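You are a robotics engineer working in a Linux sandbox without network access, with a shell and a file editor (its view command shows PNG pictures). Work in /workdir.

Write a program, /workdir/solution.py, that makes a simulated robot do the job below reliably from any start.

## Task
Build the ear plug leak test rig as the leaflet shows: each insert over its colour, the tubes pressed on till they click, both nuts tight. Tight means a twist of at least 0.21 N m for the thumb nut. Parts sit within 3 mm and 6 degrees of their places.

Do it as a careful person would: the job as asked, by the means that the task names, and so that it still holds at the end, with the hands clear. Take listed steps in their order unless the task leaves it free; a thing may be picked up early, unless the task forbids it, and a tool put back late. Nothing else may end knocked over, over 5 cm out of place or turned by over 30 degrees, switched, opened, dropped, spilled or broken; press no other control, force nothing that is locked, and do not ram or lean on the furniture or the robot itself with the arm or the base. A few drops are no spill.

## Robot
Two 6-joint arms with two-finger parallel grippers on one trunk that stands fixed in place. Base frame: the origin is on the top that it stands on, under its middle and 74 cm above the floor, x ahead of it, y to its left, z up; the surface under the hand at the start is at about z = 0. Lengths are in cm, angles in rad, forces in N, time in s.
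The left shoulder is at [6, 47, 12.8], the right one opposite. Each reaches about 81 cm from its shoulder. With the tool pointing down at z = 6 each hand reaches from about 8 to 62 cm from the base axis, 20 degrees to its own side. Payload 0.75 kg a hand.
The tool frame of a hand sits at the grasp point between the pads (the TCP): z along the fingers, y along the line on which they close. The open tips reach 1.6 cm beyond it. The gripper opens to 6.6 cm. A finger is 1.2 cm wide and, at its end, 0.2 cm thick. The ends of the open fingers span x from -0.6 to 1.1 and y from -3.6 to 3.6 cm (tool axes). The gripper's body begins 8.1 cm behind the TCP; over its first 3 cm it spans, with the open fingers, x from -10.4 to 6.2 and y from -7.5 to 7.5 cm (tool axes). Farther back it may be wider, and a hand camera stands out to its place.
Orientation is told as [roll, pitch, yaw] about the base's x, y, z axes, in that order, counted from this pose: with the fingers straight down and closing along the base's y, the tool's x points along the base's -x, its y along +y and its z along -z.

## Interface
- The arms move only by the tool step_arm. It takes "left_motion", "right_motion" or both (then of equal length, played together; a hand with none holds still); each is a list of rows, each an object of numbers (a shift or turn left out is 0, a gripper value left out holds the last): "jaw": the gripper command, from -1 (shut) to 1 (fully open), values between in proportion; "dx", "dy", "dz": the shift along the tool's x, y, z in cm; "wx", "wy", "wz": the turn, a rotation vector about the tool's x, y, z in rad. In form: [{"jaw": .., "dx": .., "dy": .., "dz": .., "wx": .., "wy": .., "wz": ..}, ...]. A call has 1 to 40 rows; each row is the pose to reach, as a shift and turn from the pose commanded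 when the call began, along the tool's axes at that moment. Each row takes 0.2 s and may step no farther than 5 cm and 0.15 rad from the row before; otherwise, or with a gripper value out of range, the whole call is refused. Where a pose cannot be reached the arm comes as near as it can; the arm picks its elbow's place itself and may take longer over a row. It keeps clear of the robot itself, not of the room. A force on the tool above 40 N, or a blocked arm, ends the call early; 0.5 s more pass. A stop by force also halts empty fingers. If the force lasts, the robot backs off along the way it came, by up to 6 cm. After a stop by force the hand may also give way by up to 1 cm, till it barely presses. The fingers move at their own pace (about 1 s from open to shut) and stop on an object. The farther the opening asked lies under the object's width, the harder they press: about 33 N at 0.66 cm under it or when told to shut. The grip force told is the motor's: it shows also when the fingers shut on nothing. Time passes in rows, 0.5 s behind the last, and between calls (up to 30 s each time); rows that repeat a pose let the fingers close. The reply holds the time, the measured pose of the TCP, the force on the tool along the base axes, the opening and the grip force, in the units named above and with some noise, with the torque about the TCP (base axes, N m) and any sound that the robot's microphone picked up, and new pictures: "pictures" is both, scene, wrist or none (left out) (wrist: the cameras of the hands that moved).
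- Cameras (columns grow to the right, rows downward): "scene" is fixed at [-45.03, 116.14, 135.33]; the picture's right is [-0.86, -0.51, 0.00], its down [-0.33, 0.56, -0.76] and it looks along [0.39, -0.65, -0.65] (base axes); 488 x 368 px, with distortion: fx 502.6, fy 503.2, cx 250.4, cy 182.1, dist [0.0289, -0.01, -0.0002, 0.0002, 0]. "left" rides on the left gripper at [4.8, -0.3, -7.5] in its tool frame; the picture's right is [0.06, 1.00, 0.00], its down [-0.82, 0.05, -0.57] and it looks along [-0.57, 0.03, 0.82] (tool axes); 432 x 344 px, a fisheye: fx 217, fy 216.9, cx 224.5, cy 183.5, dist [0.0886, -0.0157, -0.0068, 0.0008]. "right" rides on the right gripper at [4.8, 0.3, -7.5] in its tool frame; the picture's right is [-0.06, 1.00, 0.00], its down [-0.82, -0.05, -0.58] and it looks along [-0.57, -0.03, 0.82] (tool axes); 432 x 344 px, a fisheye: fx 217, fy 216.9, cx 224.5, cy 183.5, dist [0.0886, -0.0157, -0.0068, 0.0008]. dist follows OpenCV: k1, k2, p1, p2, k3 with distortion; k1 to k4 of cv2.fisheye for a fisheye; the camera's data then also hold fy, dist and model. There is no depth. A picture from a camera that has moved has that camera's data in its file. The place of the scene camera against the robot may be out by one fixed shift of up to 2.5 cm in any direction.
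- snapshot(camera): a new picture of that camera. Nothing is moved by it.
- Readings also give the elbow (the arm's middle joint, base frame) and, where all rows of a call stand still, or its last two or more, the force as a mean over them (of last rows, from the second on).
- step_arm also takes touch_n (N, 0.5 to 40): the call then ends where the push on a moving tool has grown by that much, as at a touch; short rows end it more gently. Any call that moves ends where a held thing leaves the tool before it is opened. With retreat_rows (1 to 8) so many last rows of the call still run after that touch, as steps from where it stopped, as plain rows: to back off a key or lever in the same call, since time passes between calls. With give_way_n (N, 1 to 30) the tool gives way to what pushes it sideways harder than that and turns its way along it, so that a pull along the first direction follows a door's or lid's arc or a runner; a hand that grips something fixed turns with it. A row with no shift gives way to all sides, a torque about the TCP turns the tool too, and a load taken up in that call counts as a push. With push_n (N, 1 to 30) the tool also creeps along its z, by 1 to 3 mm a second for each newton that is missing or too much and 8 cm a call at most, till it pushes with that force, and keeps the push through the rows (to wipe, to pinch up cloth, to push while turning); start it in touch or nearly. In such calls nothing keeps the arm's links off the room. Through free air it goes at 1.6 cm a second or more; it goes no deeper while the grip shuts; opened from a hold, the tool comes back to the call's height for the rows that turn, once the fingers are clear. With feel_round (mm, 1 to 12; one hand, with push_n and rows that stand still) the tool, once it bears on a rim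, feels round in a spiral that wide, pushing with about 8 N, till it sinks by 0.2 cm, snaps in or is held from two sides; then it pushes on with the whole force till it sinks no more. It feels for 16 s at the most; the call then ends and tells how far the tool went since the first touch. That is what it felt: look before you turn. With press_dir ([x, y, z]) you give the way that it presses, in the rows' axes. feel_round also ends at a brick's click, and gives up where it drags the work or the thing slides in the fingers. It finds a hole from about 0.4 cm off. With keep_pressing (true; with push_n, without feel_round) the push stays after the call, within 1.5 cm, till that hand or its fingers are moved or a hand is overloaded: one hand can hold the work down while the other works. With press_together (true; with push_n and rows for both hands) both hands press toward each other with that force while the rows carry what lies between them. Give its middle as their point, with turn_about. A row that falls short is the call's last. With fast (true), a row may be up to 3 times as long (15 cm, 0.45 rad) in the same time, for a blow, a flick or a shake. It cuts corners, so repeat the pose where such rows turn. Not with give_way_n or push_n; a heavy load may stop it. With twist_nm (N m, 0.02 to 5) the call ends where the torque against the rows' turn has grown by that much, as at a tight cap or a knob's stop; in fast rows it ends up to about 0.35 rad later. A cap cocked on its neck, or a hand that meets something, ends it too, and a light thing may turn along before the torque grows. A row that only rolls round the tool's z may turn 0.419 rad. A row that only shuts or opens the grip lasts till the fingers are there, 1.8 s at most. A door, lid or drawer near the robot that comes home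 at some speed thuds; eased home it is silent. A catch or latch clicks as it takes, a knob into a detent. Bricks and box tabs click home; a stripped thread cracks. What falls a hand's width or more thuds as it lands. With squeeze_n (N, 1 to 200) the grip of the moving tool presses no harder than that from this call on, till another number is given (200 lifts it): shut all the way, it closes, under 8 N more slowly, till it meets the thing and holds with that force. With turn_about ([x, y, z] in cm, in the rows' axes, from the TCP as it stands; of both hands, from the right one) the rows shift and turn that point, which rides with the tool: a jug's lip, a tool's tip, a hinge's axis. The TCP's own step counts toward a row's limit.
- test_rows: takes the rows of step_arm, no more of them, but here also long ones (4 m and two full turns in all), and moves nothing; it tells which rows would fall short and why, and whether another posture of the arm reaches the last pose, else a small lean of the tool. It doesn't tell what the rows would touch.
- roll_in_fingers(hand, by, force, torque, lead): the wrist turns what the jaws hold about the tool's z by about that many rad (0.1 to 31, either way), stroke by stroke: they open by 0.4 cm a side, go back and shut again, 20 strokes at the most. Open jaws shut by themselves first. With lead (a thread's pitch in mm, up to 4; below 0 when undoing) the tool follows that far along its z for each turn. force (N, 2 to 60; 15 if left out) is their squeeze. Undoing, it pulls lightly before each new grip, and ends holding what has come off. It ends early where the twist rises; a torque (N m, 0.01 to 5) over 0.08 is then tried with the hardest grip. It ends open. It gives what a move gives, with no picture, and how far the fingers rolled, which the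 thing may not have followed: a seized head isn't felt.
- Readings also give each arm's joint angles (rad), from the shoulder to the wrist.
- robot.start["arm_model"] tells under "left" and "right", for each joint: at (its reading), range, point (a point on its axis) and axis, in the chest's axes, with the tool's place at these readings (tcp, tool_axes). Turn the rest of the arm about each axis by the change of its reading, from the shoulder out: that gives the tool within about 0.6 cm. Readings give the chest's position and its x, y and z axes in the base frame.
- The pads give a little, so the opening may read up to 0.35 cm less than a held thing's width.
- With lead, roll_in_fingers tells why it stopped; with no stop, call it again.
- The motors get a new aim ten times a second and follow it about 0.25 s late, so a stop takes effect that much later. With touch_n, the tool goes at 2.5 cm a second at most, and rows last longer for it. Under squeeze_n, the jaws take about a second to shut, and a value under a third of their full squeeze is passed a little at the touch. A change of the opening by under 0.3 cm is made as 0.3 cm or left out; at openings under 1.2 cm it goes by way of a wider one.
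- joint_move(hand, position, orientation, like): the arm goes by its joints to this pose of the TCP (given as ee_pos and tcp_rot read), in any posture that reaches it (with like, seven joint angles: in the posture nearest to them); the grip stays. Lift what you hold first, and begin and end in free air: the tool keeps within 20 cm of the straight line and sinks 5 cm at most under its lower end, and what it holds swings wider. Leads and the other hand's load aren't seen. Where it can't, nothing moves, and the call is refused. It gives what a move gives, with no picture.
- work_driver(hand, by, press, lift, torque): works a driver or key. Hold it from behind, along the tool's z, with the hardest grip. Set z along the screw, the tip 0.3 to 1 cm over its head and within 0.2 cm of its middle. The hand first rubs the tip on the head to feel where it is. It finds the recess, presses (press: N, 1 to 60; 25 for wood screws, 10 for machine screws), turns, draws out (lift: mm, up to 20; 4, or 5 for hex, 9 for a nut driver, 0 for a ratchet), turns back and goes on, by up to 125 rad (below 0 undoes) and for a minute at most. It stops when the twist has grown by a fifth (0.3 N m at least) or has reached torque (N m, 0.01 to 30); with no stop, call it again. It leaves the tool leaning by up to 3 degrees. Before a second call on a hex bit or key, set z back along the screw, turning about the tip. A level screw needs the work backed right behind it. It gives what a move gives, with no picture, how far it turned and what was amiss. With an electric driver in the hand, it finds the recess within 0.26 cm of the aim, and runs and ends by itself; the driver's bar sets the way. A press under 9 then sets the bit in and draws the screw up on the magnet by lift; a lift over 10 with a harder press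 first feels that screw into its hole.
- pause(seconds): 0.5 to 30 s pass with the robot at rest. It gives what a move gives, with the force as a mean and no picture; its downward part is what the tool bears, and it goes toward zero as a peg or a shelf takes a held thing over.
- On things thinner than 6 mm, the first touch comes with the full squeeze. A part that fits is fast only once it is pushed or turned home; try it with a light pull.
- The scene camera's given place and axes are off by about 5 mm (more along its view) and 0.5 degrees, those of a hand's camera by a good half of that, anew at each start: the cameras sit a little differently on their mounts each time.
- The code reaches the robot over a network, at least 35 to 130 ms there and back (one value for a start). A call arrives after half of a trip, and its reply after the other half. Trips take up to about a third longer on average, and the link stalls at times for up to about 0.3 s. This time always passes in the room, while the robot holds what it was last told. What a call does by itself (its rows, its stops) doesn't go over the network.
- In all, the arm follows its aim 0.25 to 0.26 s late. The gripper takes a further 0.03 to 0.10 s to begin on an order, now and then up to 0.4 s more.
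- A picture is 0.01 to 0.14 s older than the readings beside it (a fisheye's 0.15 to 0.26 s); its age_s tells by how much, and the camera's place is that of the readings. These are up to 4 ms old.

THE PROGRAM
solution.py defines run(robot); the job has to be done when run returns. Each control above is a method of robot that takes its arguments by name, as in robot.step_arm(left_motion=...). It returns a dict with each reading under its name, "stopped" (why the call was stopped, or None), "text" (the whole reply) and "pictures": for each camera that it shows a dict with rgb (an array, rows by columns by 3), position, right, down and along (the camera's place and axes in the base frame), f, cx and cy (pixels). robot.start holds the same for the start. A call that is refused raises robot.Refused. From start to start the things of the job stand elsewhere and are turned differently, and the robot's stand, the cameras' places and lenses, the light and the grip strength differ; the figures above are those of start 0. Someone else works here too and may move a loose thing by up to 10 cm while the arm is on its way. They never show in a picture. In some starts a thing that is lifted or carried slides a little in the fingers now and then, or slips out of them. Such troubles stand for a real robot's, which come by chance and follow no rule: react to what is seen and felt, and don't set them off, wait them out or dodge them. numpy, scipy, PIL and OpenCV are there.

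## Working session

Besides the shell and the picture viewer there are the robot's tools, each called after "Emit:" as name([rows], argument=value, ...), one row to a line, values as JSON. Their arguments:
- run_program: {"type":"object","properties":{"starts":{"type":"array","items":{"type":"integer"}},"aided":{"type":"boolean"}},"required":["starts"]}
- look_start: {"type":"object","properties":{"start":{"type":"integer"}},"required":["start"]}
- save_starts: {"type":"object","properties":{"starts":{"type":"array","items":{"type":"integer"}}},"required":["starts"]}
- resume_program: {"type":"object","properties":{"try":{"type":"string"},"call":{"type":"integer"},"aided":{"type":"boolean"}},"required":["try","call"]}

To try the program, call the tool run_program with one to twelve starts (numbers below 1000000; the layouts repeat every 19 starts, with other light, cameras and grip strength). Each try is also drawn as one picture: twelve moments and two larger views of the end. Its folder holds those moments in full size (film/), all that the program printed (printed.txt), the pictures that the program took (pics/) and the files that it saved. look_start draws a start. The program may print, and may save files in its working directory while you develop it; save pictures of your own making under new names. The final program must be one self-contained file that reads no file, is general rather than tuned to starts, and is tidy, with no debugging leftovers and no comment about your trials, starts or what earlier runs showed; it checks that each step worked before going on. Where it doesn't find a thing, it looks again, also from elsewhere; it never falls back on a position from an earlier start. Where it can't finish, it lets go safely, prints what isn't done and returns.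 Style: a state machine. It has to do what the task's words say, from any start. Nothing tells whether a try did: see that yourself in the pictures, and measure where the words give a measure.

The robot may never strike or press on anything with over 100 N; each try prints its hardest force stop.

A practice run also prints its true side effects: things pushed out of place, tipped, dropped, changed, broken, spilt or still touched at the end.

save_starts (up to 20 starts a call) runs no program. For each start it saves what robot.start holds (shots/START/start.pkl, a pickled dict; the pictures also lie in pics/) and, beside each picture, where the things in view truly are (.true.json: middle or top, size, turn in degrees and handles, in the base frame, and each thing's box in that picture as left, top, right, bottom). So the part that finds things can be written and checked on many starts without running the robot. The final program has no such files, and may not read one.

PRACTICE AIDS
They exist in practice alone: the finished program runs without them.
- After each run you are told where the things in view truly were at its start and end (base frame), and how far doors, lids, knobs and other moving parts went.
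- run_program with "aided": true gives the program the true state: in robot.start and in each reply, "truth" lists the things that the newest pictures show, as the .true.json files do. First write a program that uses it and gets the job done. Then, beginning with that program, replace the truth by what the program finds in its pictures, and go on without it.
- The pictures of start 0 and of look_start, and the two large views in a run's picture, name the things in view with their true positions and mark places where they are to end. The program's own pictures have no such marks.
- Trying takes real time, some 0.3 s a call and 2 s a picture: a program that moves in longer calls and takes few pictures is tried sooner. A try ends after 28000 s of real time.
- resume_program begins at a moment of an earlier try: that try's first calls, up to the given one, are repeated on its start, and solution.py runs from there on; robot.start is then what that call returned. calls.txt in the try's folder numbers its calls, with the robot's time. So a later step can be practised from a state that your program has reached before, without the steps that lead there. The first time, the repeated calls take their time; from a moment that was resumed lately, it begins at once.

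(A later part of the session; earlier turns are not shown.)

```bash
cd /workdir && ls -la . src dev runs && wc -l src/*.py && cat src/10_geometry.py src/20_shapes.py src/30_kinematics.py
```

```text
.:
total 104
drwxr-xr-x  8 agent agent  4096 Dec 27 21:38 .
drwxr-xr-x 22 root  root   4096 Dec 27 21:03 ..
drwxr-xr-x  2 agent agent  4096 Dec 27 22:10 dev
drwxr-xr-x  2 agent agent  4096 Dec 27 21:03 pics
drwxr-xr-x 21 agent agent  4096 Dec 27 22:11 runs
drwxr-xr-x 21 agent agent  4096 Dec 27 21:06 shots
-rw-r--r--  1 agent agent 67214 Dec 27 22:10 solution.py
drwxr-xr-x  2 agent agent  4096 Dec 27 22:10 src
drwxr-xr-x  3 agent agent  4096 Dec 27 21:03 start0

dev:
total 52600
drwxr-xr-x 2 agent agent    4096 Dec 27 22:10 .
drwxr-xr-x 8 agent agent    4096 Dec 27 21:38 ..
-rw-r--r-- 1 agent agent     361 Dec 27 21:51 a1.py
-rw-r--r-- 1 agent agent     497 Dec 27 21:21 an2.py
-rw-r--r-- 1 agent agent     335 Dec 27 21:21 an3.py
-rw-r--r-- 1 agent agent    2420 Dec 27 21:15 ba.py
-rw-r--r-- 1 agent agent    1809 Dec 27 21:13 boxcam.py
-rw-r--r-- 1 agent agent     307 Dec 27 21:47 build.py
-rw-r--r-- 1 agent agent    7658 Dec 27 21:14 cams.pkl
-rw-r--r-- 1 agent agent    6800 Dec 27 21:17 cams2.pkl
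-rw-r--r-- 1 agent agent    2852 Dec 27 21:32 cols.py
-rw-r--r-- 1 agent agent     559 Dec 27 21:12 crop.py
-rw-r--r-- 1 agent agent    2350 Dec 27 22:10 dbg.py
-rw-r--r-- 1 agent agent    1001 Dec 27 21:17 dim.json
-rw-r--r-- 1 agent agent    1607 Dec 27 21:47 e1.py
-rw-r--r-- 1 agent agent    1465 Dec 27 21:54 e2.py
-rw-r--r-- 1 agent agent      79 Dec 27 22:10 e3.py
-rw-r--r-- 1 agent agent    8853 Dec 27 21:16 geo.py
-rw-r--r-- 1 agent agent    1365 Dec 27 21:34 grip.py
-rw-r--r-- 1 agent agent     557 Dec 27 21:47 harness.py
-rw-r--r-- 1 agent agent    1334 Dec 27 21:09 kin0.py
-rw-r--r-- 1 agent agent    2116 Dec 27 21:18 kinfit.py
-rw-r--r-- 1 agent agent    1904 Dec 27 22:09 leaflets.pkl
-rw-r--r-- 1 agent agent    1640 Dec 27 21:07 lib0.py
-rw-r--r-- 1 agent agent    4686 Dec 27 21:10 lib1.py
-rw-r--r-- 1 agent agent     786 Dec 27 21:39 load.py
-rw-r--r-- 1 agent agent 2822824 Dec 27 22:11 m.png
-rw-r--r-- 1 agent agent 1580681 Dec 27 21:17 m2.png
-rw-r--r-- 1 agent agent     651 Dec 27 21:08 mont.py
-rw-r--r-- 1 agent agent 1129939 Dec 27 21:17 o_10.png
-rw-r--r-- 1 agent agent  973872 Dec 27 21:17 o_11.png
-rw-r--r-- 1 agent agent 1170549 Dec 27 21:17 o_12.png
-rw-r--r-- 1 agent agent 1251182 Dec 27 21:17 o_13.png
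-rw-r--r-- 1 agent agent 1261384 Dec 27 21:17 o_14.png
-rw-r--r-- 1 agent agent 1223277 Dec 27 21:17 o_15.png
-rw-r--r-- 1 agent agent 1221311 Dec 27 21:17 o_16.png
-rw-r--r-- 1 agent agent 1155385 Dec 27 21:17 o_17.png
-rw-r--r-- 1 agent agent 1332621 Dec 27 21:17 o_18.png
-rw-r--r-- 1 agent agent 1361094 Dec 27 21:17 o_19.png
-rw-r--r-- 1 agent agent  994194 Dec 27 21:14 o_2.png
-rw-r--r-- 1 agent agent 1363035 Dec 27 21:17 o_20.png
-rw-r--r-- 1 agent agent 1322365 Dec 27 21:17 o_21.png
-rw-r--r-- 1 agent agent 1280831 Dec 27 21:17 o_22.png
-rw-r--r-- 1 agent agent 1327578 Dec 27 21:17 o_23.png
-rw-r--r-- 1 agent agent 1343708 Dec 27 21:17 o_24.png
-rw-r--r-- 1 agent agent 1326246 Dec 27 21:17 o_25.png
-rw-r--r-- 1 agent agent 1333709 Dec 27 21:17 o_26.png
-rw-r--r-- 1 agent agent 1340899 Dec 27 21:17 o_27.png
-rw-r--r-- 1 agent agent 1423801 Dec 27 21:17 o_28.png
-rw-r--r-- 1 agent agent 1362464 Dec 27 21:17 o_29.png
-rw-r--r-- 1 agent agent 1076178 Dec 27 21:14 o_3.png
-rw-r--r-- 1 agent agent 1297313 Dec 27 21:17 o_30.png
-rw-r--r-- 1 agent agent 1244974 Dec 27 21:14 o_31.png
-rw-r--r-- 1 agent agent 1232972 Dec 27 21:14 o_32.png
-rw-r--r-- 1 agent agent 1405632 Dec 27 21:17 o_34.png
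-rw-r--r-- 1 agent agent 1396948 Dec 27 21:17 o_35.png
-rw-r--r-- 1 agent agent 1290785 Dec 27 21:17 o_36.png
-rw-r--r-- 1 agent agent 1325668 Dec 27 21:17 o_37.png
-rw-r--r-- 1 agent agent 1304583 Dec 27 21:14 o_38.png
-rw-r--r-- 1 agent agent 1060748 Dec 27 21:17 o_4.png
-rw-r--r-- 1 agent agent 1145978 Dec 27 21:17 o_5.png
-rw-r--r-- 1 agent agent 1080870 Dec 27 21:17 o_6.png
-rw-r--r-- 1 agent agent 1102236 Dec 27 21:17 o_7.png
-rw-r--r-- 1 agent agent 1035269 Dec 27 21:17 o_8.png
-rw-r--r-- 1 agent agent    1178 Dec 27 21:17 ortho.py
-rw-r--r-- 1 agent agent     826 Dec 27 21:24 room.py
-rw-r--r-- 1 agent agent 1023534 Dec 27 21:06 s0.png
-rw-r--r-- 1 agent agent 2371294 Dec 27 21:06 scenes0.png
-rw-r--r-- 1 agent agent 2302764 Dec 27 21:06 scenes1.png
-rw-r--r-- 1 agent agent     843 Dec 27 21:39 t1.py
-rw-r--r-- 1 agent agent    2080 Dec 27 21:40 t2.py
-rw-r--r-- 1 agent agent    1973 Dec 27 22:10 t3.py
-rw-r--r-- 1 agent agent     784 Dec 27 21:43 t4.py
-rw-r--r-- 1 agent agent    2604 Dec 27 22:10 t5.py
-rw-r--r-- 1 agent agent     574 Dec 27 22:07 t6.py
-rw-r--r-- 1 agent agent     827 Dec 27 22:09 t7.py
-rw-r--r-- 1 agent agent    1946 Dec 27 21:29 truthcams.py
-rw-r--r-- 1 agent agent    1556 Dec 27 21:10 x1.py
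-rw-r--r-- 1 agent agent    1549 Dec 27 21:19 x2.py
-rw-r--r-- 1 agent agent     970 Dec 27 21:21 x3.py
-rw-r--r-- 1 agent agent    1927 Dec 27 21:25 x4.py

runs:
total 84
drwxr-xr-x 21 agent agent 4096 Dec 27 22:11 .
drwxr-xr-x  8 agent agent 4096 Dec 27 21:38 ..
drwxr-xr-x  4 agent agent 4096 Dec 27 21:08 002_start15
drwxr-xr-x  4 agent agent 4096 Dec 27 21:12 003_start15
drwxr-xr-x  4 agent agent 4096 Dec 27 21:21 004_start3
drwxr-xr-x  4 agent agent 4096 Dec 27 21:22 005_start3
drwxr-xr-x  4 agent agent 4096 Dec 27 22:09 006_start1
drwxr-xr-x  4 agent agent 4096 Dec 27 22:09 007_start19
drwxr-xr-x  4 agent agent 4096 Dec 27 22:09 007_start21
drwxr-xr-x  4 agent agent 4096 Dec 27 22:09 007_start24
drwxr-xr-x  4 agent agent 4096 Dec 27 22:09 007_start25
drwxr-xr-x  4 agent agent 4096 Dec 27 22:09 007_start27
drwxr-xr-x  4 agent agent 4096 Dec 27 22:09 007_start28
drwxr-xr-x  4 agent agent 4096 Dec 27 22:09 007_start31
drwxr-xr-x  4 agent agent 4096 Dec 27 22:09 007_start33
drwxr-xr-x  4 agent agent 4096 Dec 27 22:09 007_start35
drwxr-xr-x  4 agent agent 4096 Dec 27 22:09 007_start37
drwxr-xr-x  4 agent agent 4096 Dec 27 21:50 008_start19
drwxr-xr-x  4 agent agent 4096 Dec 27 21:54 009_start19
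drwxr-xr-x  4 agent agent 4096 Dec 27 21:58 010_start19
drwxr-xr-x  4 agent agent 4096 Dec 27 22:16 011_start19

src:
total 88
drwxr-xr-x 2 agent agent  4096 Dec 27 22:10 .
drwxr-xr-x 8 agent agent  4096 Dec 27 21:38 ..
-rw-r--r-- 1 agent agent  2579 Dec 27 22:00 10_geometry.py
-rw-r--r-- 1 agent agent  6901 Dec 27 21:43 20_shapes.py
-rw-r--r-- 1 agent agent  4295 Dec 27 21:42 30_kinematics.py
-rw-r--r-- 1 agent agent 11420 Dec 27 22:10 40_vision.py
-rw-r--r-- 1 agent agent 12324 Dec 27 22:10 50_world.py
-rw-r--r-- 1 agent agent  6078 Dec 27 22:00 60_motion.py
-rw-r--r-- 1 agent agent 10965 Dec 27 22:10 70_planning.py
-rw-r--r-- 1 agent agent  9666 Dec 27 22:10 80_builder.py
   93 src/10_geometry.py
  141 src/20_shapes.py
   85 src/30_kinematics.py
  202 src/40_vision.py
  236 src/50_world.py
  128 src/60_motion.py
  193 src/70_planning.py
  218 src/80_builder.py
 1296 total
"""Builds the ear plug leak test rig: tray, deck, inserts, tubes, clamp bar, thumb nuts.

The hand cameras fit outline models of the parts; the same fits calibrate both arms. Every part
goes through one state machine: find, plan, grasp, carry, seat, release, check.
Lengths are in cm, angles in rad, forces in N. Poses are 4 x 4 matrices in the base frame.
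"""
import itertools
from dataclasses import dataclass, field

import cv2
import numpy as np
from scipy.ndimage import map_coordinates
from scipy.sparse.csgraph import dijkstra
from scipy.spatial.transform import Rotation


# ---------------------------------------------------------------------------------- geometry

def rot(vector):
    return cv2.Rodrigues(np.asarray(vector, float))[0]


def frame(rotation, position=(0, 0, 0)):
    pose = np.eye(4)
    pose[:3, :3], pose[:3, 3] = rotation, position
    return pose


def shift(x=0.0, y=0.0, z=0.0):
    return frame(np.eye(3), (x, y, z))


def turn(x=0.0, y=0.0, z=0.0):
    return frame(rot((x, y, z)))


def inv(pose):
    return frame(pose[:3, :3].T, -pose[:3, :3].T @ pose[:3, 3])


def apply(pose, points):
    return points @ pose[:3, :3].T + pose[:3, 3]


def twist(six):
    """The pose for a rotation vector followed by a position."""
    return frame(rot(six[:3]), six[3:])


def untwist(pose):
    return np.r_[Rotation.from_matrix(pose[:3, :3]).as_rotvec(), pose[:3, 3]]


def adjoint(pose):
    """Carries small twists from the frame of a pose to the frame that it is given in."""
    x, y, z = pose[:3, 3]
    out = np.zeros((6, 6))
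    out[:3, :3] = out[3:, 3:] = pose[:3, :3]
    out[3:, :3] = np.array([[0, -z, y], [z, 0, -x], [-y, x, 0]]) @ pose[:3, :3]
    return out


def norm(vectors):
    return np.linalg.norm(vectors, axis=-1)


def unit(vectors):
    return vectors / (norm(vectors)[..., None] + 1e-12)


def spread(low, high, step):
    return np.linspace(low, high, int(np.ceil((high - low) / step)) + 1)


def box_skin(low, high, step):
    """Points on the faces of a box."""
    grid = np.stack(np.meshgrid(*[spread(a, b, step) for a, b in zip(low, high)]), -1).reshape(-1, 3)
    return grid[(np.isclose(grid, low) | np.isclose(grid, high)).any(1)]


def ring(radius, count):
    angle = np.arange(count) * 2 * np.pi / count
    return radius * np.c_[np.cos(angle), np.sin(angle), 0 * angle]


DOWN = turn(y=np.pi)


def pointing_down(position, yaw=0.0, pitch=0.0):
    """A tool pose. At yaw 0 the camera looks along x; a pitch swings the fingers that way too."""
    return shift(*position) @ turn(z=yaw) @ turn(y=-pitch) @ DOWN


# ------------------------------------------------------------------------------------ shapes

class Shape:
    """Boxes and upright rods that fill a thing, and the edges that a camera sees of it."""

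    def __init__(self):
        self.boxes, self.rods = [], []
        self.points, self.tangents = np.zeros((0, 3)), np.zeros((0, 3))
        self.skin = np.zeros((0, 3))

    def edge(self, points, tangents):
        self.points = np.vstack([self.points, points])
        self.tangents = np.vstack([self.tangents, np.broadcast_to(tangents, points.shape)])
        return self

    def rectangle(self, x, y, half_x, half_y, z):
        for side in (-1, 1):
            along, across = spread(0.3 - half_x, half_x - 0.3, 0.8), spread(0.3 - half_y, half_y - 0.3, 0.6)
            self.edge(np.outer(along, [1, 0, 0]) + [x, y + side * half_y, z], [1, 0, 0])
            self.edge(np.outer(across, [0, 1, 0]) + [x + side * half_x, y, z], [0, 1, 0])
        return self

    def circle(self, x, radius, z):
        spokes = ring(1, 24 if radius > 0.8 else 12)
        return self.edge(radius * spokes + [x, 0, z], np.cross([0, 0, 1], spokes))

    def box(self, half_x, half_y, top):
        low, high = np.array([-half_x, -half_y, 0]), np.array([half_x, half_y, top])
        self.boxes.append((low, high))
        self.skin = np.vstack([self.skin, box_skin(low, high, 1.0)])
        return self.rectangle(0, 0, half_x, half_y, 0).rectangle(0, 0, half_x, half_y, top)

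    def rod(self, x, radius, bottom, top, rims=(0, 1)):
        self.rods.append((x, radius, bottom, top))
        self.skin = np.vstack([self.skin] + [ring(radius, 12) + [x, 0, z] for z in spread(bottom, top, 1.0)])
        for end in rims:
            self.circle(x, radius, (bottom, top)[end])
        return self

    def outline(self, eye):
        """Edge points and their directions, with the flanks of the rods as seen from the eye."""
        points = [self.points]
        for x, radius, bottom, top in self.rods:
            bearing = np.arctan2(eye[1], eye[0] - x)
            opening = np.arccos(radius / max(np.hypot(eye[0] - x, eye[1]), radius))
            heights = np.outer(spread(bottom + 0.2, top - 0.2, 0.6), [0, 0, 1])
            for angle in (bearing - opening, bearing + opening):
                points.append(heights + [x + radius * np.cos(angle), radius * np.sin(angle), 0])
        points = np.vstack(points)
        return points, np.vstack([self.tangents, np.tile([0, 0, 1], (len(points) - len(self.points), 1))])

    def hides(self, eye, points, grow=-0.04):
        """Which of the points the thing covers, seen from the eye."""
        rays = points - eye
        rays = np.where(abs(rays) < 1e-9, 1e-9, rays)
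        hidden = np.zeros(len(points), bool)
        for low, high in self.boxes:
            a, b = (low - grow - eye) / rays, (high + grow - eye) / rays
            hidden |= np.maximum(np.minimum(a, b).max(1), 0) < np.minimum(np.maximum(a, b).min(1), 1)
        for x, radius, bottom, top in self.rods:
            origin, square = eye[:2] - [x, 0], (rays[:, :2] ** 2).sum(1)
            middle = -rays[:, :2] @ origin / square
            half = np.sqrt(np.maximum(middle ** 2 - (origin @ origin - (radius + grow) ** 2) / square, 0))
            a, b = (bottom - grow - eye[2]) / rays[:, 2], (top + grow - eye[2]) / rays[:, 2]
            enter, leave = np.maximum(middle - half, np.minimum(a, b)), np.minimum(middle + half, np.maximum(a, b))
            hidden |= np.maximum(enter, 0) < np.minimum(leave, 1)
        return hidden

    def distance(self, points):
        """Signed distance of each point from the thing."""
        excess = [abs(points - (low + high) / 2) - (high - low) / 2 for low, high in self.boxes]
        excess += [np.c_[np.hypot(points[:, 0] - x, points[:, 1]) - radius,
                         abs(points[:, 2] - (bottom + top) / 2) - (top - bottom) / 2]
                   for x, radius, bottom, top in self.rods]
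        return np.min([norm(np.maximum(e, 0)) + np.minimum(e.max(1), 0) for e in excess], axis=0)


POSTS = (-9.8, 9.8)
POST_TOP = 19.0
LABELS = {"blue": -5.2, "orange": 0.0, "green": 5.2}
LABEL_Y, BASE_TOP = -3.94, 1.6


def make_shapes():
    """Each part's frame lies in the middle of its underside, with x along its long side."""
    base = Shape().box(11.76, 4.94, 1.54)
    tray = Shape().box(7.8, 2.2, 2.6)
    deck = Shape().box(11.2, 2.5, 1.0)
    bar = Shape().box(11.2, 2.0, 1.2)
    for x in LABELS.values():
        base.rectangle(x, LABEL_Y, 2.17, 0.88, BASE_TOP)
        deck.circle(x, 1.26, 1.0)
        bar.circle(x, 0.92, 1.2)
    for x in POSTS:
        base.rod(x, 0.88, BASE_TOP, 5.6).rod(x, 0.39, 5.6, POST_TOP, rims=())
        deck.circle(x, 0.42, 1.0)
        bar.circle(x, 0.41, 1.2)
    for x, half in ((-5.09, 2.39), (0, 2.44), (5.09, 2.39)):
        tray.rectangle(x, 0, half, 1.88, 2.6)
    insert = Shape().rod(0, 1.14, 0, 1.0, rims=(0,)).rod(0, 1.89, 1.0, 2.2).rod(0, 1.2, 2.2, 3.26)
    insert.rod(0, 0.29, 3.26, 4.4, rims=())
    tube = Shape().rod(0, 1.5, 0, 8.0)
    nut = Shape().rod(0, 1.42, 0, 1.5).circle(0, 0.4, 1.5)
    leaflet = Shape().rectangle(0, 14.1, 21.0, 14.1, 0)
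    leaflet.boxes.append((np.array([-21.0, 0, -6.0]), np.array([21.0, 28.2, 0])))
    leaflet.skin = box_skin((-19, 2, -0.1), (19, 26, 0), 3.0)
    return {"base": base, "tray": tray, "deck": deck, "insert": insert, "tube": tube, "bar": bar, "nut": nut,
            "leaflet": leaflet}


SHAPES = make_shapes()

# Cross sections of a finger along the tool's z: z, x from, x to, y from, y to (y from the pad).
FINGER = np.array([[1.7, -0.4, 0.7, 0.0, 0.22], [0.0, -0.95, 1.1, 0.12, 0.87], [-2.0, -1.5, 1.62, 0.25, 1.52],
                   [-4.0, -2.15, 2.1, 0.4, 2.2], [-5.3, -2.55, 2.9, 0.45, 2.65], [-6.4, -2.1, 2.1, 0.5, 2.6],
                   [-8.1, -1.9, 2.0, 0.5, 2.65]])
# The rest of the hand: rail, motor, bracket and its box, camera, wrist.
HAND_BOXES = [((-3.6, -7.5, -10.6), (2.7, 7.5, -8.1)), ((-4.0, -3.2, -13.6), (2.0, 3.2, -10.6)),
              ((-7.0, -2.0, -13.5), (-4.0, 2.0, -10.8)), ((-11.2, -2.7, -13.5), (-7.0, 2.7, -9.6)),
              ((2.7, -1.0, -9.2), (6.2, 1.0, -6.9)), ((-3.6, -3.6, -22.0), (3.6, 3.6, -13.6))]
HAND_SKIN = np.vstack([box_skin(low, high, 1.3) for low, high in HAND_BOXES])


def finger_sections():
    """Points round each cross section of one finger, from the tip back."""
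    sections = []
    for z in spread(FINGER[-1, 0], FINGER[0, 0], 0.7)[::-1]:
        x0, x1, y0, y1 = (np.interp(-z, -FINGER[:, 0], FINGER[:, k]) for k in range(1, 5))
        sections.append([(x, y, z) for x in np.linspace(x0, x1, 5) for y in (y0, y1)])
    return np.array(sections)


FINGER_SECTIONS = finger_sections()


def fingers(opening):
    """The sections of both fingers in the tool's frame."""
    one = FINGER_SECTIONS + [0, opening / 2, 0]
    return np.array([one, one * [1, -1, 1]])


# -------------------------------------------------------------------------------- kinematics

UPPER_ARM, FOREARM, HAND_LENGTH = np.array([5.96, 0.0, 30.0]), 30.0, 19.97
JOINT_LOW = np.array([-3.05, -1.81, 0.035, -3.05, 0.12, -3.05])
JOINT_HIGH = np.array([3.05, 1.22, 3.1, 3.05, 2.199, 3.05])
# Expected size of the errors: six joint offsets, the camera's mount, the shoulder's place.
CALIBRATION_SIGMA = np.array([0.02, 0.012, 0.012, 0.05, 0.04, 0.04,
                              0.006, 0.006, 0.006, 0.3, 0.3, 0.45,
                              0.002, 0.002, 0.002, 0.5, 0.3, 0.3])


class Kinematics:
    """One arm: where its readings say it is, and where it truly is after calibration."""

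    def __init__(self, name):
        self.name = name
        self.side = 1 if name == "left" else -1
        self.shoulder = np.array([6.0, 47.0 * self.side, 12.8])
        self.errors = np.zeros(18)
        self.mounts = []  # the camera's place on the tool, as each picture gave it
        self.mount_doubt = 22  # pixels by which the fingers may show off their place

    def read_joints(self, reply):
        attitude = Rotation.from_euler("xyz", reply[self.name + "_tcp_rot"]).as_matrix()
        pose = frame(attitude, reply[self.name + "_ee_pos"] - self.shoulder) @ DOWN
        joints = self.nominal_joints(pose)
        told = np.delete(reply[self.name + "_joint angles"], 2)
        return told if joints is None or abs(joints - told).max() > 0.01 else (joints + told) / 2

    def links(self, joints):
        """The frame behind each joint and then the tool's, from the shoulder."""
        hand = -self.side
        steps = [turn(z=hand * joints[0]), turn(y=joints[1]), frame(rot((0, joints[2], 0)), UPPER_ARM),
                 frame(rot((0, 0, hand * joints[3])), (0, 0, FOREARM)), turn(y=joints[4]),
                 turn(z=hand * joints[5]), shift(z=HAND_LENGTH)]
        return list(itertools.accumulate(steps, np.matmul))

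    def nominal_tool(self, joints):
        return shift(*self.shoulder) @ self.links(joints)[-1]

    def nominal_joints(self, pose):
        """Joint angles for a pose that is given from the shoulder, or None out of reach."""
        upper, bend = norm(UPPER_ARM), np.arctan2(UPPER_ARM[0], UPPER_ARM[2])
        wrist = pose[:3, 3] - HAND_LENGTH * pose[:3, 2]
        cosine = (wrist @ wrist - upper ** 2 - FOREARM ** 2) / (2 * upper * FOREARM)
        if abs(cosine) > 1:
            return None
        elbow, bearing = np.arccos(cosine), np.arctan2(wrist[1], wrist[0])
        lean = np.arctan2(np.hypot(*wrist[:2]), wrist[2]) - np.arctan2(FOREARM * np.sin(elbow), upper + FOREARM * cosine)
        rest = (rot((0, 0, bearing)) @ rot((0, lean + elbow, 0))).T @ pose[:3, :3]
        hand = -self.side
        return np.array([hand * bearing, lean - bend, elbow + bend, hand * np.arctan2(rest[1, 2], rest[0, 2]),
                         np.arccos(np.clip(rest[2, 2], -1, 1)), hand * np.arctan2(rest[2, 1], -rest[2, 0])])

    def root(self):
        return shift(*self.shoulder) @ twist(self.errors[12:])

    def mount(self):
        return twist(np.mean(self.mounts, axis=0)) @ twist(self.errors[6:12])

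    def true_links(self, joints):
        return self.root() @ np.array(self.links(joints + self.errors[:6]))

    def tool(self, joints):
        return self.true_links(joints)[-1]

    def joints_for(self, pose, margin=0.05):
        """The readings at which the tool is truly at the pose, or None."""
        joints = self.nominal_joints(inv(self.root()) @ pose)
        if joints is None:
            return None
        joints = joints - self.errors[:6]
        inside = np.all(joints > JOINT_LOW + margin) and np.all(joints < JOINT_HIGH - margin)
        return joints if inside and joints[2] > 0.3 + margin else None

    def camera(self, joints, mount):
        """The camera's pose, and its twist in the base frame for each calibration value."""
        links = self.true_links(joints)
        pose = links[-1] @ mount @ twist(self.errors[6:12])
        about = np.array([2, 1, 1, 2, 1, 2])
        axes = links[np.arange(6), :3, about] * np.where(about == 2, -self.side, 1)[:, None]
        by_joint = np.c_[axes, np.cross(links[:6, :3, 3], axes)].T
        return pose, np.hstack([by_joint, adjoint(pose), adjoint(self.root())])
```

```bash
cd /workdir && cat src/40_vision.py
```

```text
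# ------------------------------------------------------------------------------------ vision

# Chroma (log red/green, log blue/green) of each material, counted from the table's.
TONES = {"table": (0.0, 0.0), "grey": (-0.18, 0.27), "blue": (-0.65, 0.72), "green": (-0.72, -0.13),
         "orange": (0.38, -0.42), "brass": (0.08, -0.68), "teal": (-0.84, 0.35)}
TONE_INDEX = {name: index for index, name in enumerate(TONES)}


class View:
    """One picture of a hand camera, with the readings that go with it."""

    def __init__(self, arm, reply):
        self.arm, self.lens = arm, reply["pictures"][arm.name]
        self.joints = arm.read_joints(reply)
        self.opening = reply[arm.name + "_gripper_width"]
        axes = Rotation.from_matrix(np.array([self.lens[k] for k in ("right", "down", "along")]).T)
        self.mount = inv(arm.nominal_tool(self.joints)) @ frame(axes.as_matrix(), self.lens["position"])
        arm.mounts.append(untwist(self.mount))
        image = cv2.GaussianBlur(self.lens["rgb"].astype(np.float32), (0, 0), 0.7)
        self.size = np.array(image.shape[1::-1])
        self.slopes = cv2.Sobel(image, -1, 1, 0) / 8, cv2.Sobel(image, -1, 0, 1) / 8
        log = np.log(cv2.GaussianBlur(image, (0, 0), 0.7) + 6)
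        self.colour = np.dstack([log[..., 0] - log[..., 1], log[..., 2] - log[..., 1], log.mean(2)])
        self.clear = self.clear_of_fingers()
        self.tones = self.ridges = None
        self.loads = []  # the shape of what the hand holds, with its pose in the camera's frame

    def camera(self):
        return self.arm.camera(self.joints, self.mount)[0]

    def project(self, points):
        """Pixels of points that are given in the camera's frame."""
        radius = np.hypot(points[..., 0], points[..., 1]) + 1e-9
        angle = np.minimum(np.arctan2(radius, points[..., 2]), 1.35)
        scale = angle * np.polyval(np.r_[self.lens["dist"][3::-1], 1], angle ** 2) / radius
        return points[..., :2] * scale[..., None] * (self.lens["f"], self.lens["fy"]) + (self.lens["cx"], self.lens["cy"])

    def pick(self, layer, pixels):
        index = np.clip(np.rint(pixels), 0, self.size - 1).astype(int)
        return layer[index[..., 1], index[..., 0]]

    def clear_of_fingers(self):
        """The pixels that show neither the fingers nor the rim of the lens."""
        covered = np.zeros(self.size[::-1], np.uint8)
        for finger in self.project(apply(inv(self.arm.mount()), fingers(self.opening))):
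            for near, far in zip(finger, finger[1:]):
                cv2.fillConvexPoly(covered, cv2.convexHull(np.vstack([near, far]).astype(np.int32)), 1)
        gap = cv2.distanceTransform(1 - covered, cv2.DIST_L2, 3)
        dark = ((self.lens["rgb"].max(2) < 62) & (gap < self.arm.mount_doubt)).astype(np.uint8)
        dark = cv2.dilate(cv2.morphologyEx(dark, cv2.MORPH_OPEN, np.ones((3, 3))), np.ones((7, 7)))
        rows, columns = np.indices(covered.shape)
        clear = (gap > 3) & (dark == 0) & (np.hypot(columns - self.lens["cx"], rows - self.lens["cy"]) < 250)
        clear[:4] = clear[-4:] = clear[:, :4] = clear[:, -4:] = False
        return clear

    def classify(self, table_colour):
        """Names each pixel's material, after following the picture's white balance."""
        pixels = self.colour[self.clear][::5]
        for _ in range(2):
            alike = pixels[norm(pixels[:, :2] - table_colour[:2]) < 0.15]
            if len(alike) > 1000:
                table_colour = np.median(alike, axis=0)
        self.colour = self.colour - table_colour
        self.tones = np.argmin([norm(self.colour[..., :2] - tone) for tone in TONES.values()], axis=0)

    def find_edges(self, pixels, normals, reach):
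        """The offset along each normal to the likeliest edge, and whether there is one."""
        steps = np.arange(-reach - 1, reach + 1.01, 0.5)
        across = pixels[:, None] + steps[:, None] * normals[:, None]
        rise = 0
        for side in (-1.2, 0, 1.2):
            at = (across + side * (normals[:, None, ::-1] * (1, -1))).astype(np.float32)
            for axis in (0, 1):
                rise = rise + cv2.remap(self.slopes[axis], at, None, cv2.INTER_LINEAR) * normals[:, None, None, axis] / 3
        rise = norm(rise)
        peak = (rise[:, 1:-1] > rise[:, :-2]) & (rise[:, 1:-1] >= rise[:, 2:])
        merit = peak * np.minimum(rise[:, 1:-1], 14) * np.exp(-0.5 * (steps[1:-1] / (0.6 * reach)) ** 2)
        best = merit.argmax(1) + 1
        before, top, after = (rise[np.arange(len(pixels)), best + k] for k in (-1, 0, 1))
        offset = steps[best] + np.clip(0.25 * (before - after) / np.minimum(before - 2 * top + after, -1e-6), -0.5, 0.5)
        return offset, peak.any(1) & (top > 3.0)

    def ridge_maps(self):
        """Blurred edge strength for eight directions of the normal."""
        if self.ridges is None:
            strength = [np.minimum(norm(self.slopes[0] * np.float32(np.cos(a)) + self.slopes[1] * np.float32(np.sin(a))), 12)
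                        for a in np.arange(8) * np.pi / 8]
            pure = [np.where(self.clear, np.maximum(strength[k] - 0.7 * strength[k - 4], 0), np.float32(1)) for k in range(8)]
            self.ridges = np.array([cv2.GaussianBlur(layer, (0, 0), 1.5) for layer in pure])
        return self.ridges


@dataclass
class Fit:
    """A thing's pose in a camera's frame, with what the edges say about it (twists in the thing's frame)."""
    pose: np.ndarray
    information: np.ndarray = None
    target: np.ndarray = None
    count: int = 0       # edge points in sight
    matched: float = 0   # the share of them that lies on an edge
    weakest: float = 0   # that share for the edges of the worst direction
    coloured: float = 0  # the share of the surface in sight that has the thing's colour

    def good(self):
        return self.count >= 20 and self.matched > 0.55 and self.weakest > 0.35 and self.coloured > 0.5


class Fitter:
    """Fits one shape to one view, near a guess. All poses are in the camera's frame."""

    EDGE_SIGMA = 0.7

    def __init__(self, view, shape, tone, guess, axes, sigma, blockers=()):
        self.view, self.shape, self.tone, self.guess, self.blockers = view, shape, tone, guess, blockers
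        self.stiffness = adjoint(inv(axes) @ guess) / np.asarray(sigma)[:, None]

    def in_sight(self, points):
        seen = (points[:, 2] > 0.5) & self.view.pick(self.view.clear, self.view.project(points))
        for shape, pose in self.blockers:
            if seen.any():
                seen[seen] = ~shape.hides(inv(pose)[:3, 3], apply(inv(pose), points[seen]), grow=0.05)
        return seen

    def edges(self, pose):
        """The edge points in sight, the axis each runs along, pixels, normals, and how they move with the pose."""
        eye = inv(pose)[:3, 3]
        points, tangents = self.shape.outline(eye)
        seen = ~self.shape.hides(eye, points) & self.in_sight(apply(pose, points))
        points, tangents = points[seen], tangents[seen]
        pixels = self.view.project(apply(pose, points))
        slopes = np.stack([self.view.project(apply(pose, points + 0.01 * axis)) - pixels for axis in np.eye(3)], 1) / 0.01
        normals = unit(np.einsum("nk,nkd->nd", tangents, slopes))[:, ::-1] * (-1, 1)
        pull = np.einsum("nkd,nd->nk", slopes, normals)
        return points, abs(tangents).argmax(1), pixels, normals, np.c_[np.cross(points, pull), pull]

    def surface(self, pose):
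        """Points a little inside the thing that nothing else covers."""
        middle = self.shape.skin.mean(0)
        points = middle + 0.75 * (self.shape.skin[self.shape.skin[:, 2] < 9] - middle)
        return points[self.in_sight(apply(pose, points))]

    def refine(self, pose, reaches=(4, 3, 2, 2)):
        prior = self.stiffness.T @ self.stiffness
        for reach in reaches:
            _, runs, pixels, normals, jacobian = self.edges(pose)
            if len(pixels) < 12:
                return Fit(pose)
            offsets, found = self.view.find_edges(pixels, normals, reach)
            step = np.zeros(6)
            for _ in range(4):
                weights = found / (1 + (4 * (offsets - jacobian @ step) / reach) ** 2) / self.EDGE_SIGMA ** 2
                information = jacobian.T @ (weights[:, None] * jacobian)
                pull = jacobian.T @ (weights * offsets)
                step = np.linalg.solve(information + prior, pull - prior @ untwist(inv(self.guess) @ pose))
            pose = pose @ twist(step)
        target = np.linalg.solve(information + 0.05 * prior, pull - information @ step)
        range_sigma = norm(pose[:3, 3]) * 0.3 / (np.ptp(pixels, axis=0).max() + 1)
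        noise = np.diag([0.002] * 3 + [0.04] * 3) ** 2
        noise[3:, 3:] += range_sigma ** 2 * np.outer(unit(pose[:3, 3]), unit(pose[:3, 3]))
        noise = adjoint(inv(pose)) @ noise @ adjoint(inv(pose)).T
        hits = found & (abs(offsets - jacobian @ step) < 1.0)
        weakest = min((hits[runs == axis].sum() + 3) / ((runs == axis).sum() + 4) for axis in range(3))
        return Fit(pose, np.linalg.solve(np.eye(6) + information @ noise, information), target, len(pixels),
                   hits.mean(), weakest, self.share(pose, self.tone))

    def share(self, pose, tone):
        """How much of the thing's place shows this material; low where little of it is in sight."""
        tones = self.view.pick(self.view.tones, self.view.project(apply(pose, self.surface(pose))))
        return np.sum(tones == TONE_INDEX[tone]) / (len(tones) + 3)

    def search(self):
        """The pose within the guess's doubt that best lies on edges and on the thing's colour."""
        points, _, _, normals, _ = self.edges(self.guess)
        if len(points) < 12:
            return self.guess
        rng = np.random.default_rng(0)
        keep = rng.permutation(len(points))[:120]
        direction = np.rint(np.arctan2(normals[keep, 1], normals[keep, 0]) * 8 / np.pi).astype(int) % 8
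        probes = np.vstack([points[keep], rng.permutation(self.surface(self.guess))[:30]])
        ridges, toned = self.view.ridge_maps(), self.view.tones == TONE_INDEX[self.tone]
        mean, scatter, scale = np.zeros(6), np.eye(6), np.linalg.inv(self.stiffness)
        for count in (1500, 1000, 500, 400, 400, 300, 300):
            trials = rng.multivariate_normal(mean, scatter, count)
            twists = trials @ scale.T
            moved = probes @ Rotation.from_rotvec(twists[:, :3]).as_matrix().transpose(0, 2, 1) + twists[:, None, 3:]
            index = np.clip(np.rint(self.view.project(apply(self.guess, moved))), 0, self.view.size - 1).astype(int)
            on_edge, inside = index[:, :len(keep)], index[:, len(keep):]
            score = ridges[direction, on_edge[..., 1], on_edge[..., 0]].mean(1) - 0.03 * (trials ** 2).sum(1)
            score += 3 * toned[inside[..., 1], inside[..., 0]].sum(1) / max(inside.shape[1], 1)
            best = trials[np.argsort(-score)[:30]]
            mean, scatter = best.mean(0), 1.5 * np.cov(best.T) + 0.001 * np.eye(6)
        return self.guess @ twist(scale @ mean)

    def run(self, thorough=False):
        fit = self.refine(self.guess)
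        if thorough or fit.matched < 0.75 or not fit.good():
            other = self.refine(self.search(), (3, 2, 2))
            if other.count * other.matched * other.good() > fit.count * fit.matched * fit.good():
                fit = other
        return fit
```

```bash
cd /workdir && cat src/50_world.py
```

```text
# ------------------------------------------------------------------------------------- world

@dataclass(eq=False)
class Body:
    kind: str
    tone: str
    pose: np.ndarray
    seat: np.ndarray = None  # its pose on the base, once it is part of the rig
    sightings: list = field(default_factory=list)  # (arm, joints, mount, fit) since it last moved

    @property
    def shape(self):
        return SHAPES[self.kind]

    @property
    def centre(self):
        return apply(self.pose, self.shape.skin.mean(0))

    def __str__(self):
        return f"{self.tone} insert" if self.kind == "insert" else self.kind


# How each thing lies on the table: its pose from the middle of its footprint, and that footprint.
LYING_TUBE = shift(x=-4.0, z=1.5) @ turn(y=np.pi / 2)
LEANING_LEAFLET = shift(y=-4.0) @ turn(x=1.222)
RESTING = {"leaflet": (LEANING_LEAFLET, 42.0, 8.0), "deck": (np.eye(4), 22.4, 5.0), "bar": (np.eye(4), 22.4, 4.0),
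           "tray": (np.eye(4), 15.6, 4.4), "tube": (LYING_TUBE, 8.0, 3.0), "insert": (np.eye(4), 3.4, 3.4),
           "nut": (np.eye(4), 2.6, 2.6)}
INVENTORY = [("leaflet", "grey", 1), ("deck", "grey", 1), ("bar", "grey", 1), ("tray", "grey", 1), ("tube", "grey", 3),
             ("insert", "blue", 1), ("insert", "orange", 1), ("insert", "green", 1), ("nut", "brass", 2)]
CELL = 0.4
GRID = np.stack(np.meshgrid(np.arange(-16, 68, CELL), np.arange(-64, 64, CELL), [1.0]), -1)[:, :, 0]


class TopView:
    """Several views merged into a plan of the table, to find things by their footprints."""

    def __init__(self, views, tall):
        cells = GRID.reshape(-1, 3)
        self.votes = {name: np.zeros(len(cells)) for name in [*TONES, "dark", "all"]}
        for view in views:
            camera = view.camera()
            local = apply(inv(camera), cells)
            pixels = view.project(local)
            seen = (local[:, 2] > 0) & view.pick(view.clear, pixels) & (norm(local) < 2.2 * camera[2, 3])
            for body in tall:
                eye = apply(inv(body.pose), camera[:3, 3])
                seen[seen] = ~body.shape.hides(eye, apply(inv(body.pose), cells[seen]), grow=0.5)
            weight = seen * (camera[2, 3] / norm(local)) ** 4
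            tones = view.pick(view.tones, pixels)
            for name, index in TONE_INDEX.items():
                self.votes[name] += weight * (tones == index)
            self.votes["dark"] += weight * (tones == TONE_INDEX["grey"]) * (view.pick(view.colour, pixels)[:, 2] < -0.3)
            self.votes["all"] += weight
        self.known = self.votes["all"] > 0

    def erase(self, body):
        self.known &= body.shape.distance(apply(inv(body.pose), GRID.reshape(-1, 3))) > 0.8

    def candidates(self, kind, tone, count):
        """The likeliest resting poses of a thing, best first."""
        rest, length, width = RESTING[kind]
        votes = {"bar": self.votes["dark"], "deck": self.votes["grey"] - self.votes["dark"]}.get(kind, self.votes[tone])
        share = (self.known * votes / (self.votes["all"] + 1e-9)).reshape(GRID.shape[:2]).astype(np.float32)
        known = self.known.reshape(share.shape).astype(np.float32)
        reach = int((np.hypot(length, width) / 2 + 2.5) / CELL)
        x, y = np.meshgrid(*[CELL * np.arange(-reach, reach + 1)] * 2)
        yaws = [0.0] if length == width else np.arange(-np.pi, 0, 2.0 / max(length, 15))
        best, best_yaw = np.zeros(share.shape), np.zeros(share.shape)
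        for yaw in yaws:
            along, across = x * np.cos(yaw) + y * np.sin(yaw), y * np.cos(yaw) - x * np.sin(yaw)
            outside = np.maximum(abs(along) - length / 2, abs(across) - width / 2)
            border = (outside > 0.3) & (outside < 1.8) & ((across < 0) | (kind != "leaflet"))
            inner, outer = ((zone / zone.sum()).astype(np.float32) for zone in (outside < 0, border))
            blur = [cv2.filter2D(layer, -1, zone, borderType=cv2.BORDER_CONSTANT)
                    for layer, zone in ((share, inner), (known, inner), (share, outer), (known, outer))]
            score = blur[0] / np.maximum(blur[1], 0.75) - blur[2] / np.maximum(blur[3], 0.5)
            best_yaw[score > best] = yaw
            best = np.maximum(best, score)
        for _ in range(count):
            cell = np.unravel_index(best.argmax(), best.shape)
            if best[cell] < 0.4:
                return
            yield shift(*GRID[cell][:2]) @ turn(z=best_yaw[cell]) @ rest
            best[norm(GRID - GRID[cell]) < 0.3 * length + 2] = 0


class World:
    """Where the things are, and the calibration of both arms, from all the pictures so far."""

    def __init__(self, arms):
        self.arms = arms
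        self.base = None
        self.bodies = []   # the base and every part that is not in a hand
        self.retired = []  # things as they lay before they moved: these still calibrate

    def fitter(self, view, body, doubt=0.4, tilt=0.015, camera=None):
        """The fitter for a standing thing near its known pose."""
        to_camera = inv(view.camera() if camera is None else camera)
        blockers = [(other.shape, to_camera @ other.pose) for other in self.bodies if other is not body] + view.loads
        yaw = min(1.5 * doubt / np.ptp(body.shape.skin, axis=0).max(), 0.3)
        axes = to_camera @ shift(*body.centre[:2], body.pose[2, 3])
        sigma = (tilt, tilt, yaw, doubt, doubt, min(doubt, 0.3 + 10 * tilt))
        return Fitter(view, body.shape, body.tone, to_camera @ body.pose, axes, sigma, blockers)

    def note(self, view, body, fit):
        body.sightings.append((view.arm, view.joints, view.mount, fit))

    def forget(self, body):
        """The thing has moved or may have: its earlier sightings no longer place it."""
        if body.sightings:
            self.retired.append(Body(body.kind, body.tone, body.pose, sightings=body.sightings))
        body.sightings = []

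    def solve(self, rounds=2):
        """Gauss-Newton over the calibration and the x, y and yaw of all things seen on the table."""
        things = [body for body in self.bodies + self.retired if body.sightings]
        slot = {arm: 18 * k + np.arange(18) for k, arm in enumerate(self.arms)}
        size = 18 * len(self.arms)
        for _ in range(rounds):
            hessian = np.diag(np.r_[np.tile(CALIBRATION_SIGMA, len(self.arms)), np.tile([1.0, 30, 30], len(things))] ** -2)
            gradient = hessian @ np.r_[np.concatenate([arm.errors for arm in self.arms]), np.zeros(3 * len(things))]
            for k, body in enumerate(things):
                to_body, sliding = adjoint(inv(body.pose)), adjoint(shift(*body.centre))[:, 2:5]
                for arm, joints, mount, fit in body.sightings:
                    camera, by_errors = arm.camera(joints, mount)
                    miss = untwist(inv(fit.pose) @ inv(camera) @ body.pose) - fit.target
                    jacobian = to_body @ np.hstack([-by_errors, sliding])
                    weighted = jacobian.T @ fit.information / (1 + miss @ fit.information @ miss / 16)
                    index = np.r_[slot[arm], size + 3 * k + np.arange(3)]
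                    hessian[np.ix_(index, index)] += weighted @ jacobian
                    gradient[index] += weighted @ miss
            step = -np.linalg.solve(hessian, gradient)
            for arm in self.arms:
                arm.errors = arm.errors + step[slot[arm]]
            for body, (yaw, x, y) in zip(things, step[size:].reshape(-1, 3)):
                body.pose = shift(*body.centre + (x, y, 0)) @ turn(z=yaw) @ shift(*-body.centre) @ body.pose
        for body in self.bodies:
            if body.seat is not None:
                body.pose = self.base.pose @ body.seat

    @staticmethod
    def bases_from_labels(view):
        """The poses of the base that pairs of blue and green patches suggest."""
        camera = view.camera()
        cells = GRID.reshape(-1, 3) + (0, 0, BASE_TOP - 1.0)
        local = apply(inv(camera), cells)
        pixels = view.project(local)
        tones = np.where(view.pick(view.clear, pixels) & (norm(local) < 55), view.pick(view.tones, pixels), 0)
        spots = []
        for colour in ("blue", "green"):
            patches = (tones == TONE_INDEX[colour]).reshape(GRID.shape[:2]).astype(np.uint8)
            _, _, stats, middles = cv2.connectedComponentsWithStats(cv2.dilate(patches, np.ones((3, 3))))
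            spots.append(GRID[0, 0, :2] + CELL * middles[1:][stats[1:, cv2.CC_STAT_AREA] > 25])
        return [shift(*(blue + green) / 2) @ turn(z=np.arctan2(*(green - blue)[::-1])) @ shift(y=-LABEL_Y)
                for blue, green in itertools.product(*spots) if abs(norm(green - blue) - 10.4) < 1.5]

    def find_base(self, views):
        """Locks on to the base by its labels, which gives the first calibration."""
        for view in views:
            for pose in self.bases_from_labels(view):
                fit = self.fitter(view, Body("base", "grey", pose), 0.5, 0.04).run(thorough=True)
                if fit.good() and fit.count > 120 and fit.matched > 0.7:
                    if self.base is None:
                        self.base = Body("base", "grey", pose)
                        self.bodies.insert(0, self.base)
                    self.note(view, self.base, fit)
                    self.solve(4)
                    break

    def sight(self, views, body, doubt, tilt=0.015):
        """Notes the thing in each view that shows it well; tells in how many it should have shown."""
        chances = 0
        for view in sorted(views, key=lambda view: norm(view.camera()[:3, 3] - body.centre)):
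            camera = view.camera()
            local = apply(inv(camera), body.centre)
            if norm(local) < 2.2 * camera[2, 3] and (body.kind in ("base", "leaflet") or
                                                     view.pick(view.clear, view.project(local))):
                fit = self.fitter(view, body, doubt, tilt).run()
                chances += fit.count >= 20
                if fit.good():
                    self.note(view, body, fit)
        return chances

    def missing(self, kind, tone, count):
        return count - sum(body.kind == kind and body.tone == tone for body in self.bodies)

    def detect(self, views, inventory):
        """Adds the things of the inventory that the views show and that are not known yet."""
        plan = TopView(views, [body for body in self.bodies if body.kind in ("base", "leaflet") or body.seat is not None])
        for body in self.bodies:
            plan.erase(body)
        for kind, tone, count in inventory:
            if self.missing(kind, tone, count) <= 0:
                continue
            for pose in plan.candidates(kind, tone, count + 3):
                body = Body(kind, tone, pose)
                chances = self.sight(views, body, 2.0 if kind == "leaflet" else 0.7)
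                if body.sightings and len(body.sightings) >= 0.4 * chances:
                    self.bodies.append(body)
                    self.solve()
                    plan.erase(body)
                    if self.missing(kind, tone, count) <= 0:
                        break
        return plan

    def resight(self, views):
        """Fits everything afresh in the views, now that the calibration is better."""
        for body in self.bodies:
            earlier, body.sightings = body.sightings, []
            self.sight(views, body, 0.3)
            body.sightings = body.sightings or earlier
        self.solve(3)

    def update(self, view):
        """Checks the standing things against a new view. Gives those that it showed; drops those that are gone."""
        camera, shown = view.camera(), []
        for body in [body for body in self.bodies if body.seat is None and norm(body.centre - camera[:3, 3]) < 42]:
            fitter = self.fitter(view, body)
            fit = fitter.run()
            if fit.good():
                miss = untwist(inv(fit.pose) @ fitter.guess) - fit.target
                if miss @ fit.information @ miss > 60:
                    self.forget(body)
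                self.note(view, body, fit)
                shown.append(body)
            elif fitter.share(fitter.guess, "table") > 0.6:
                self.remove(body)
        self.solve()
        return shown

    def remove(self, body):
        self.forget(body)
        self.bodies.remove(body)
```

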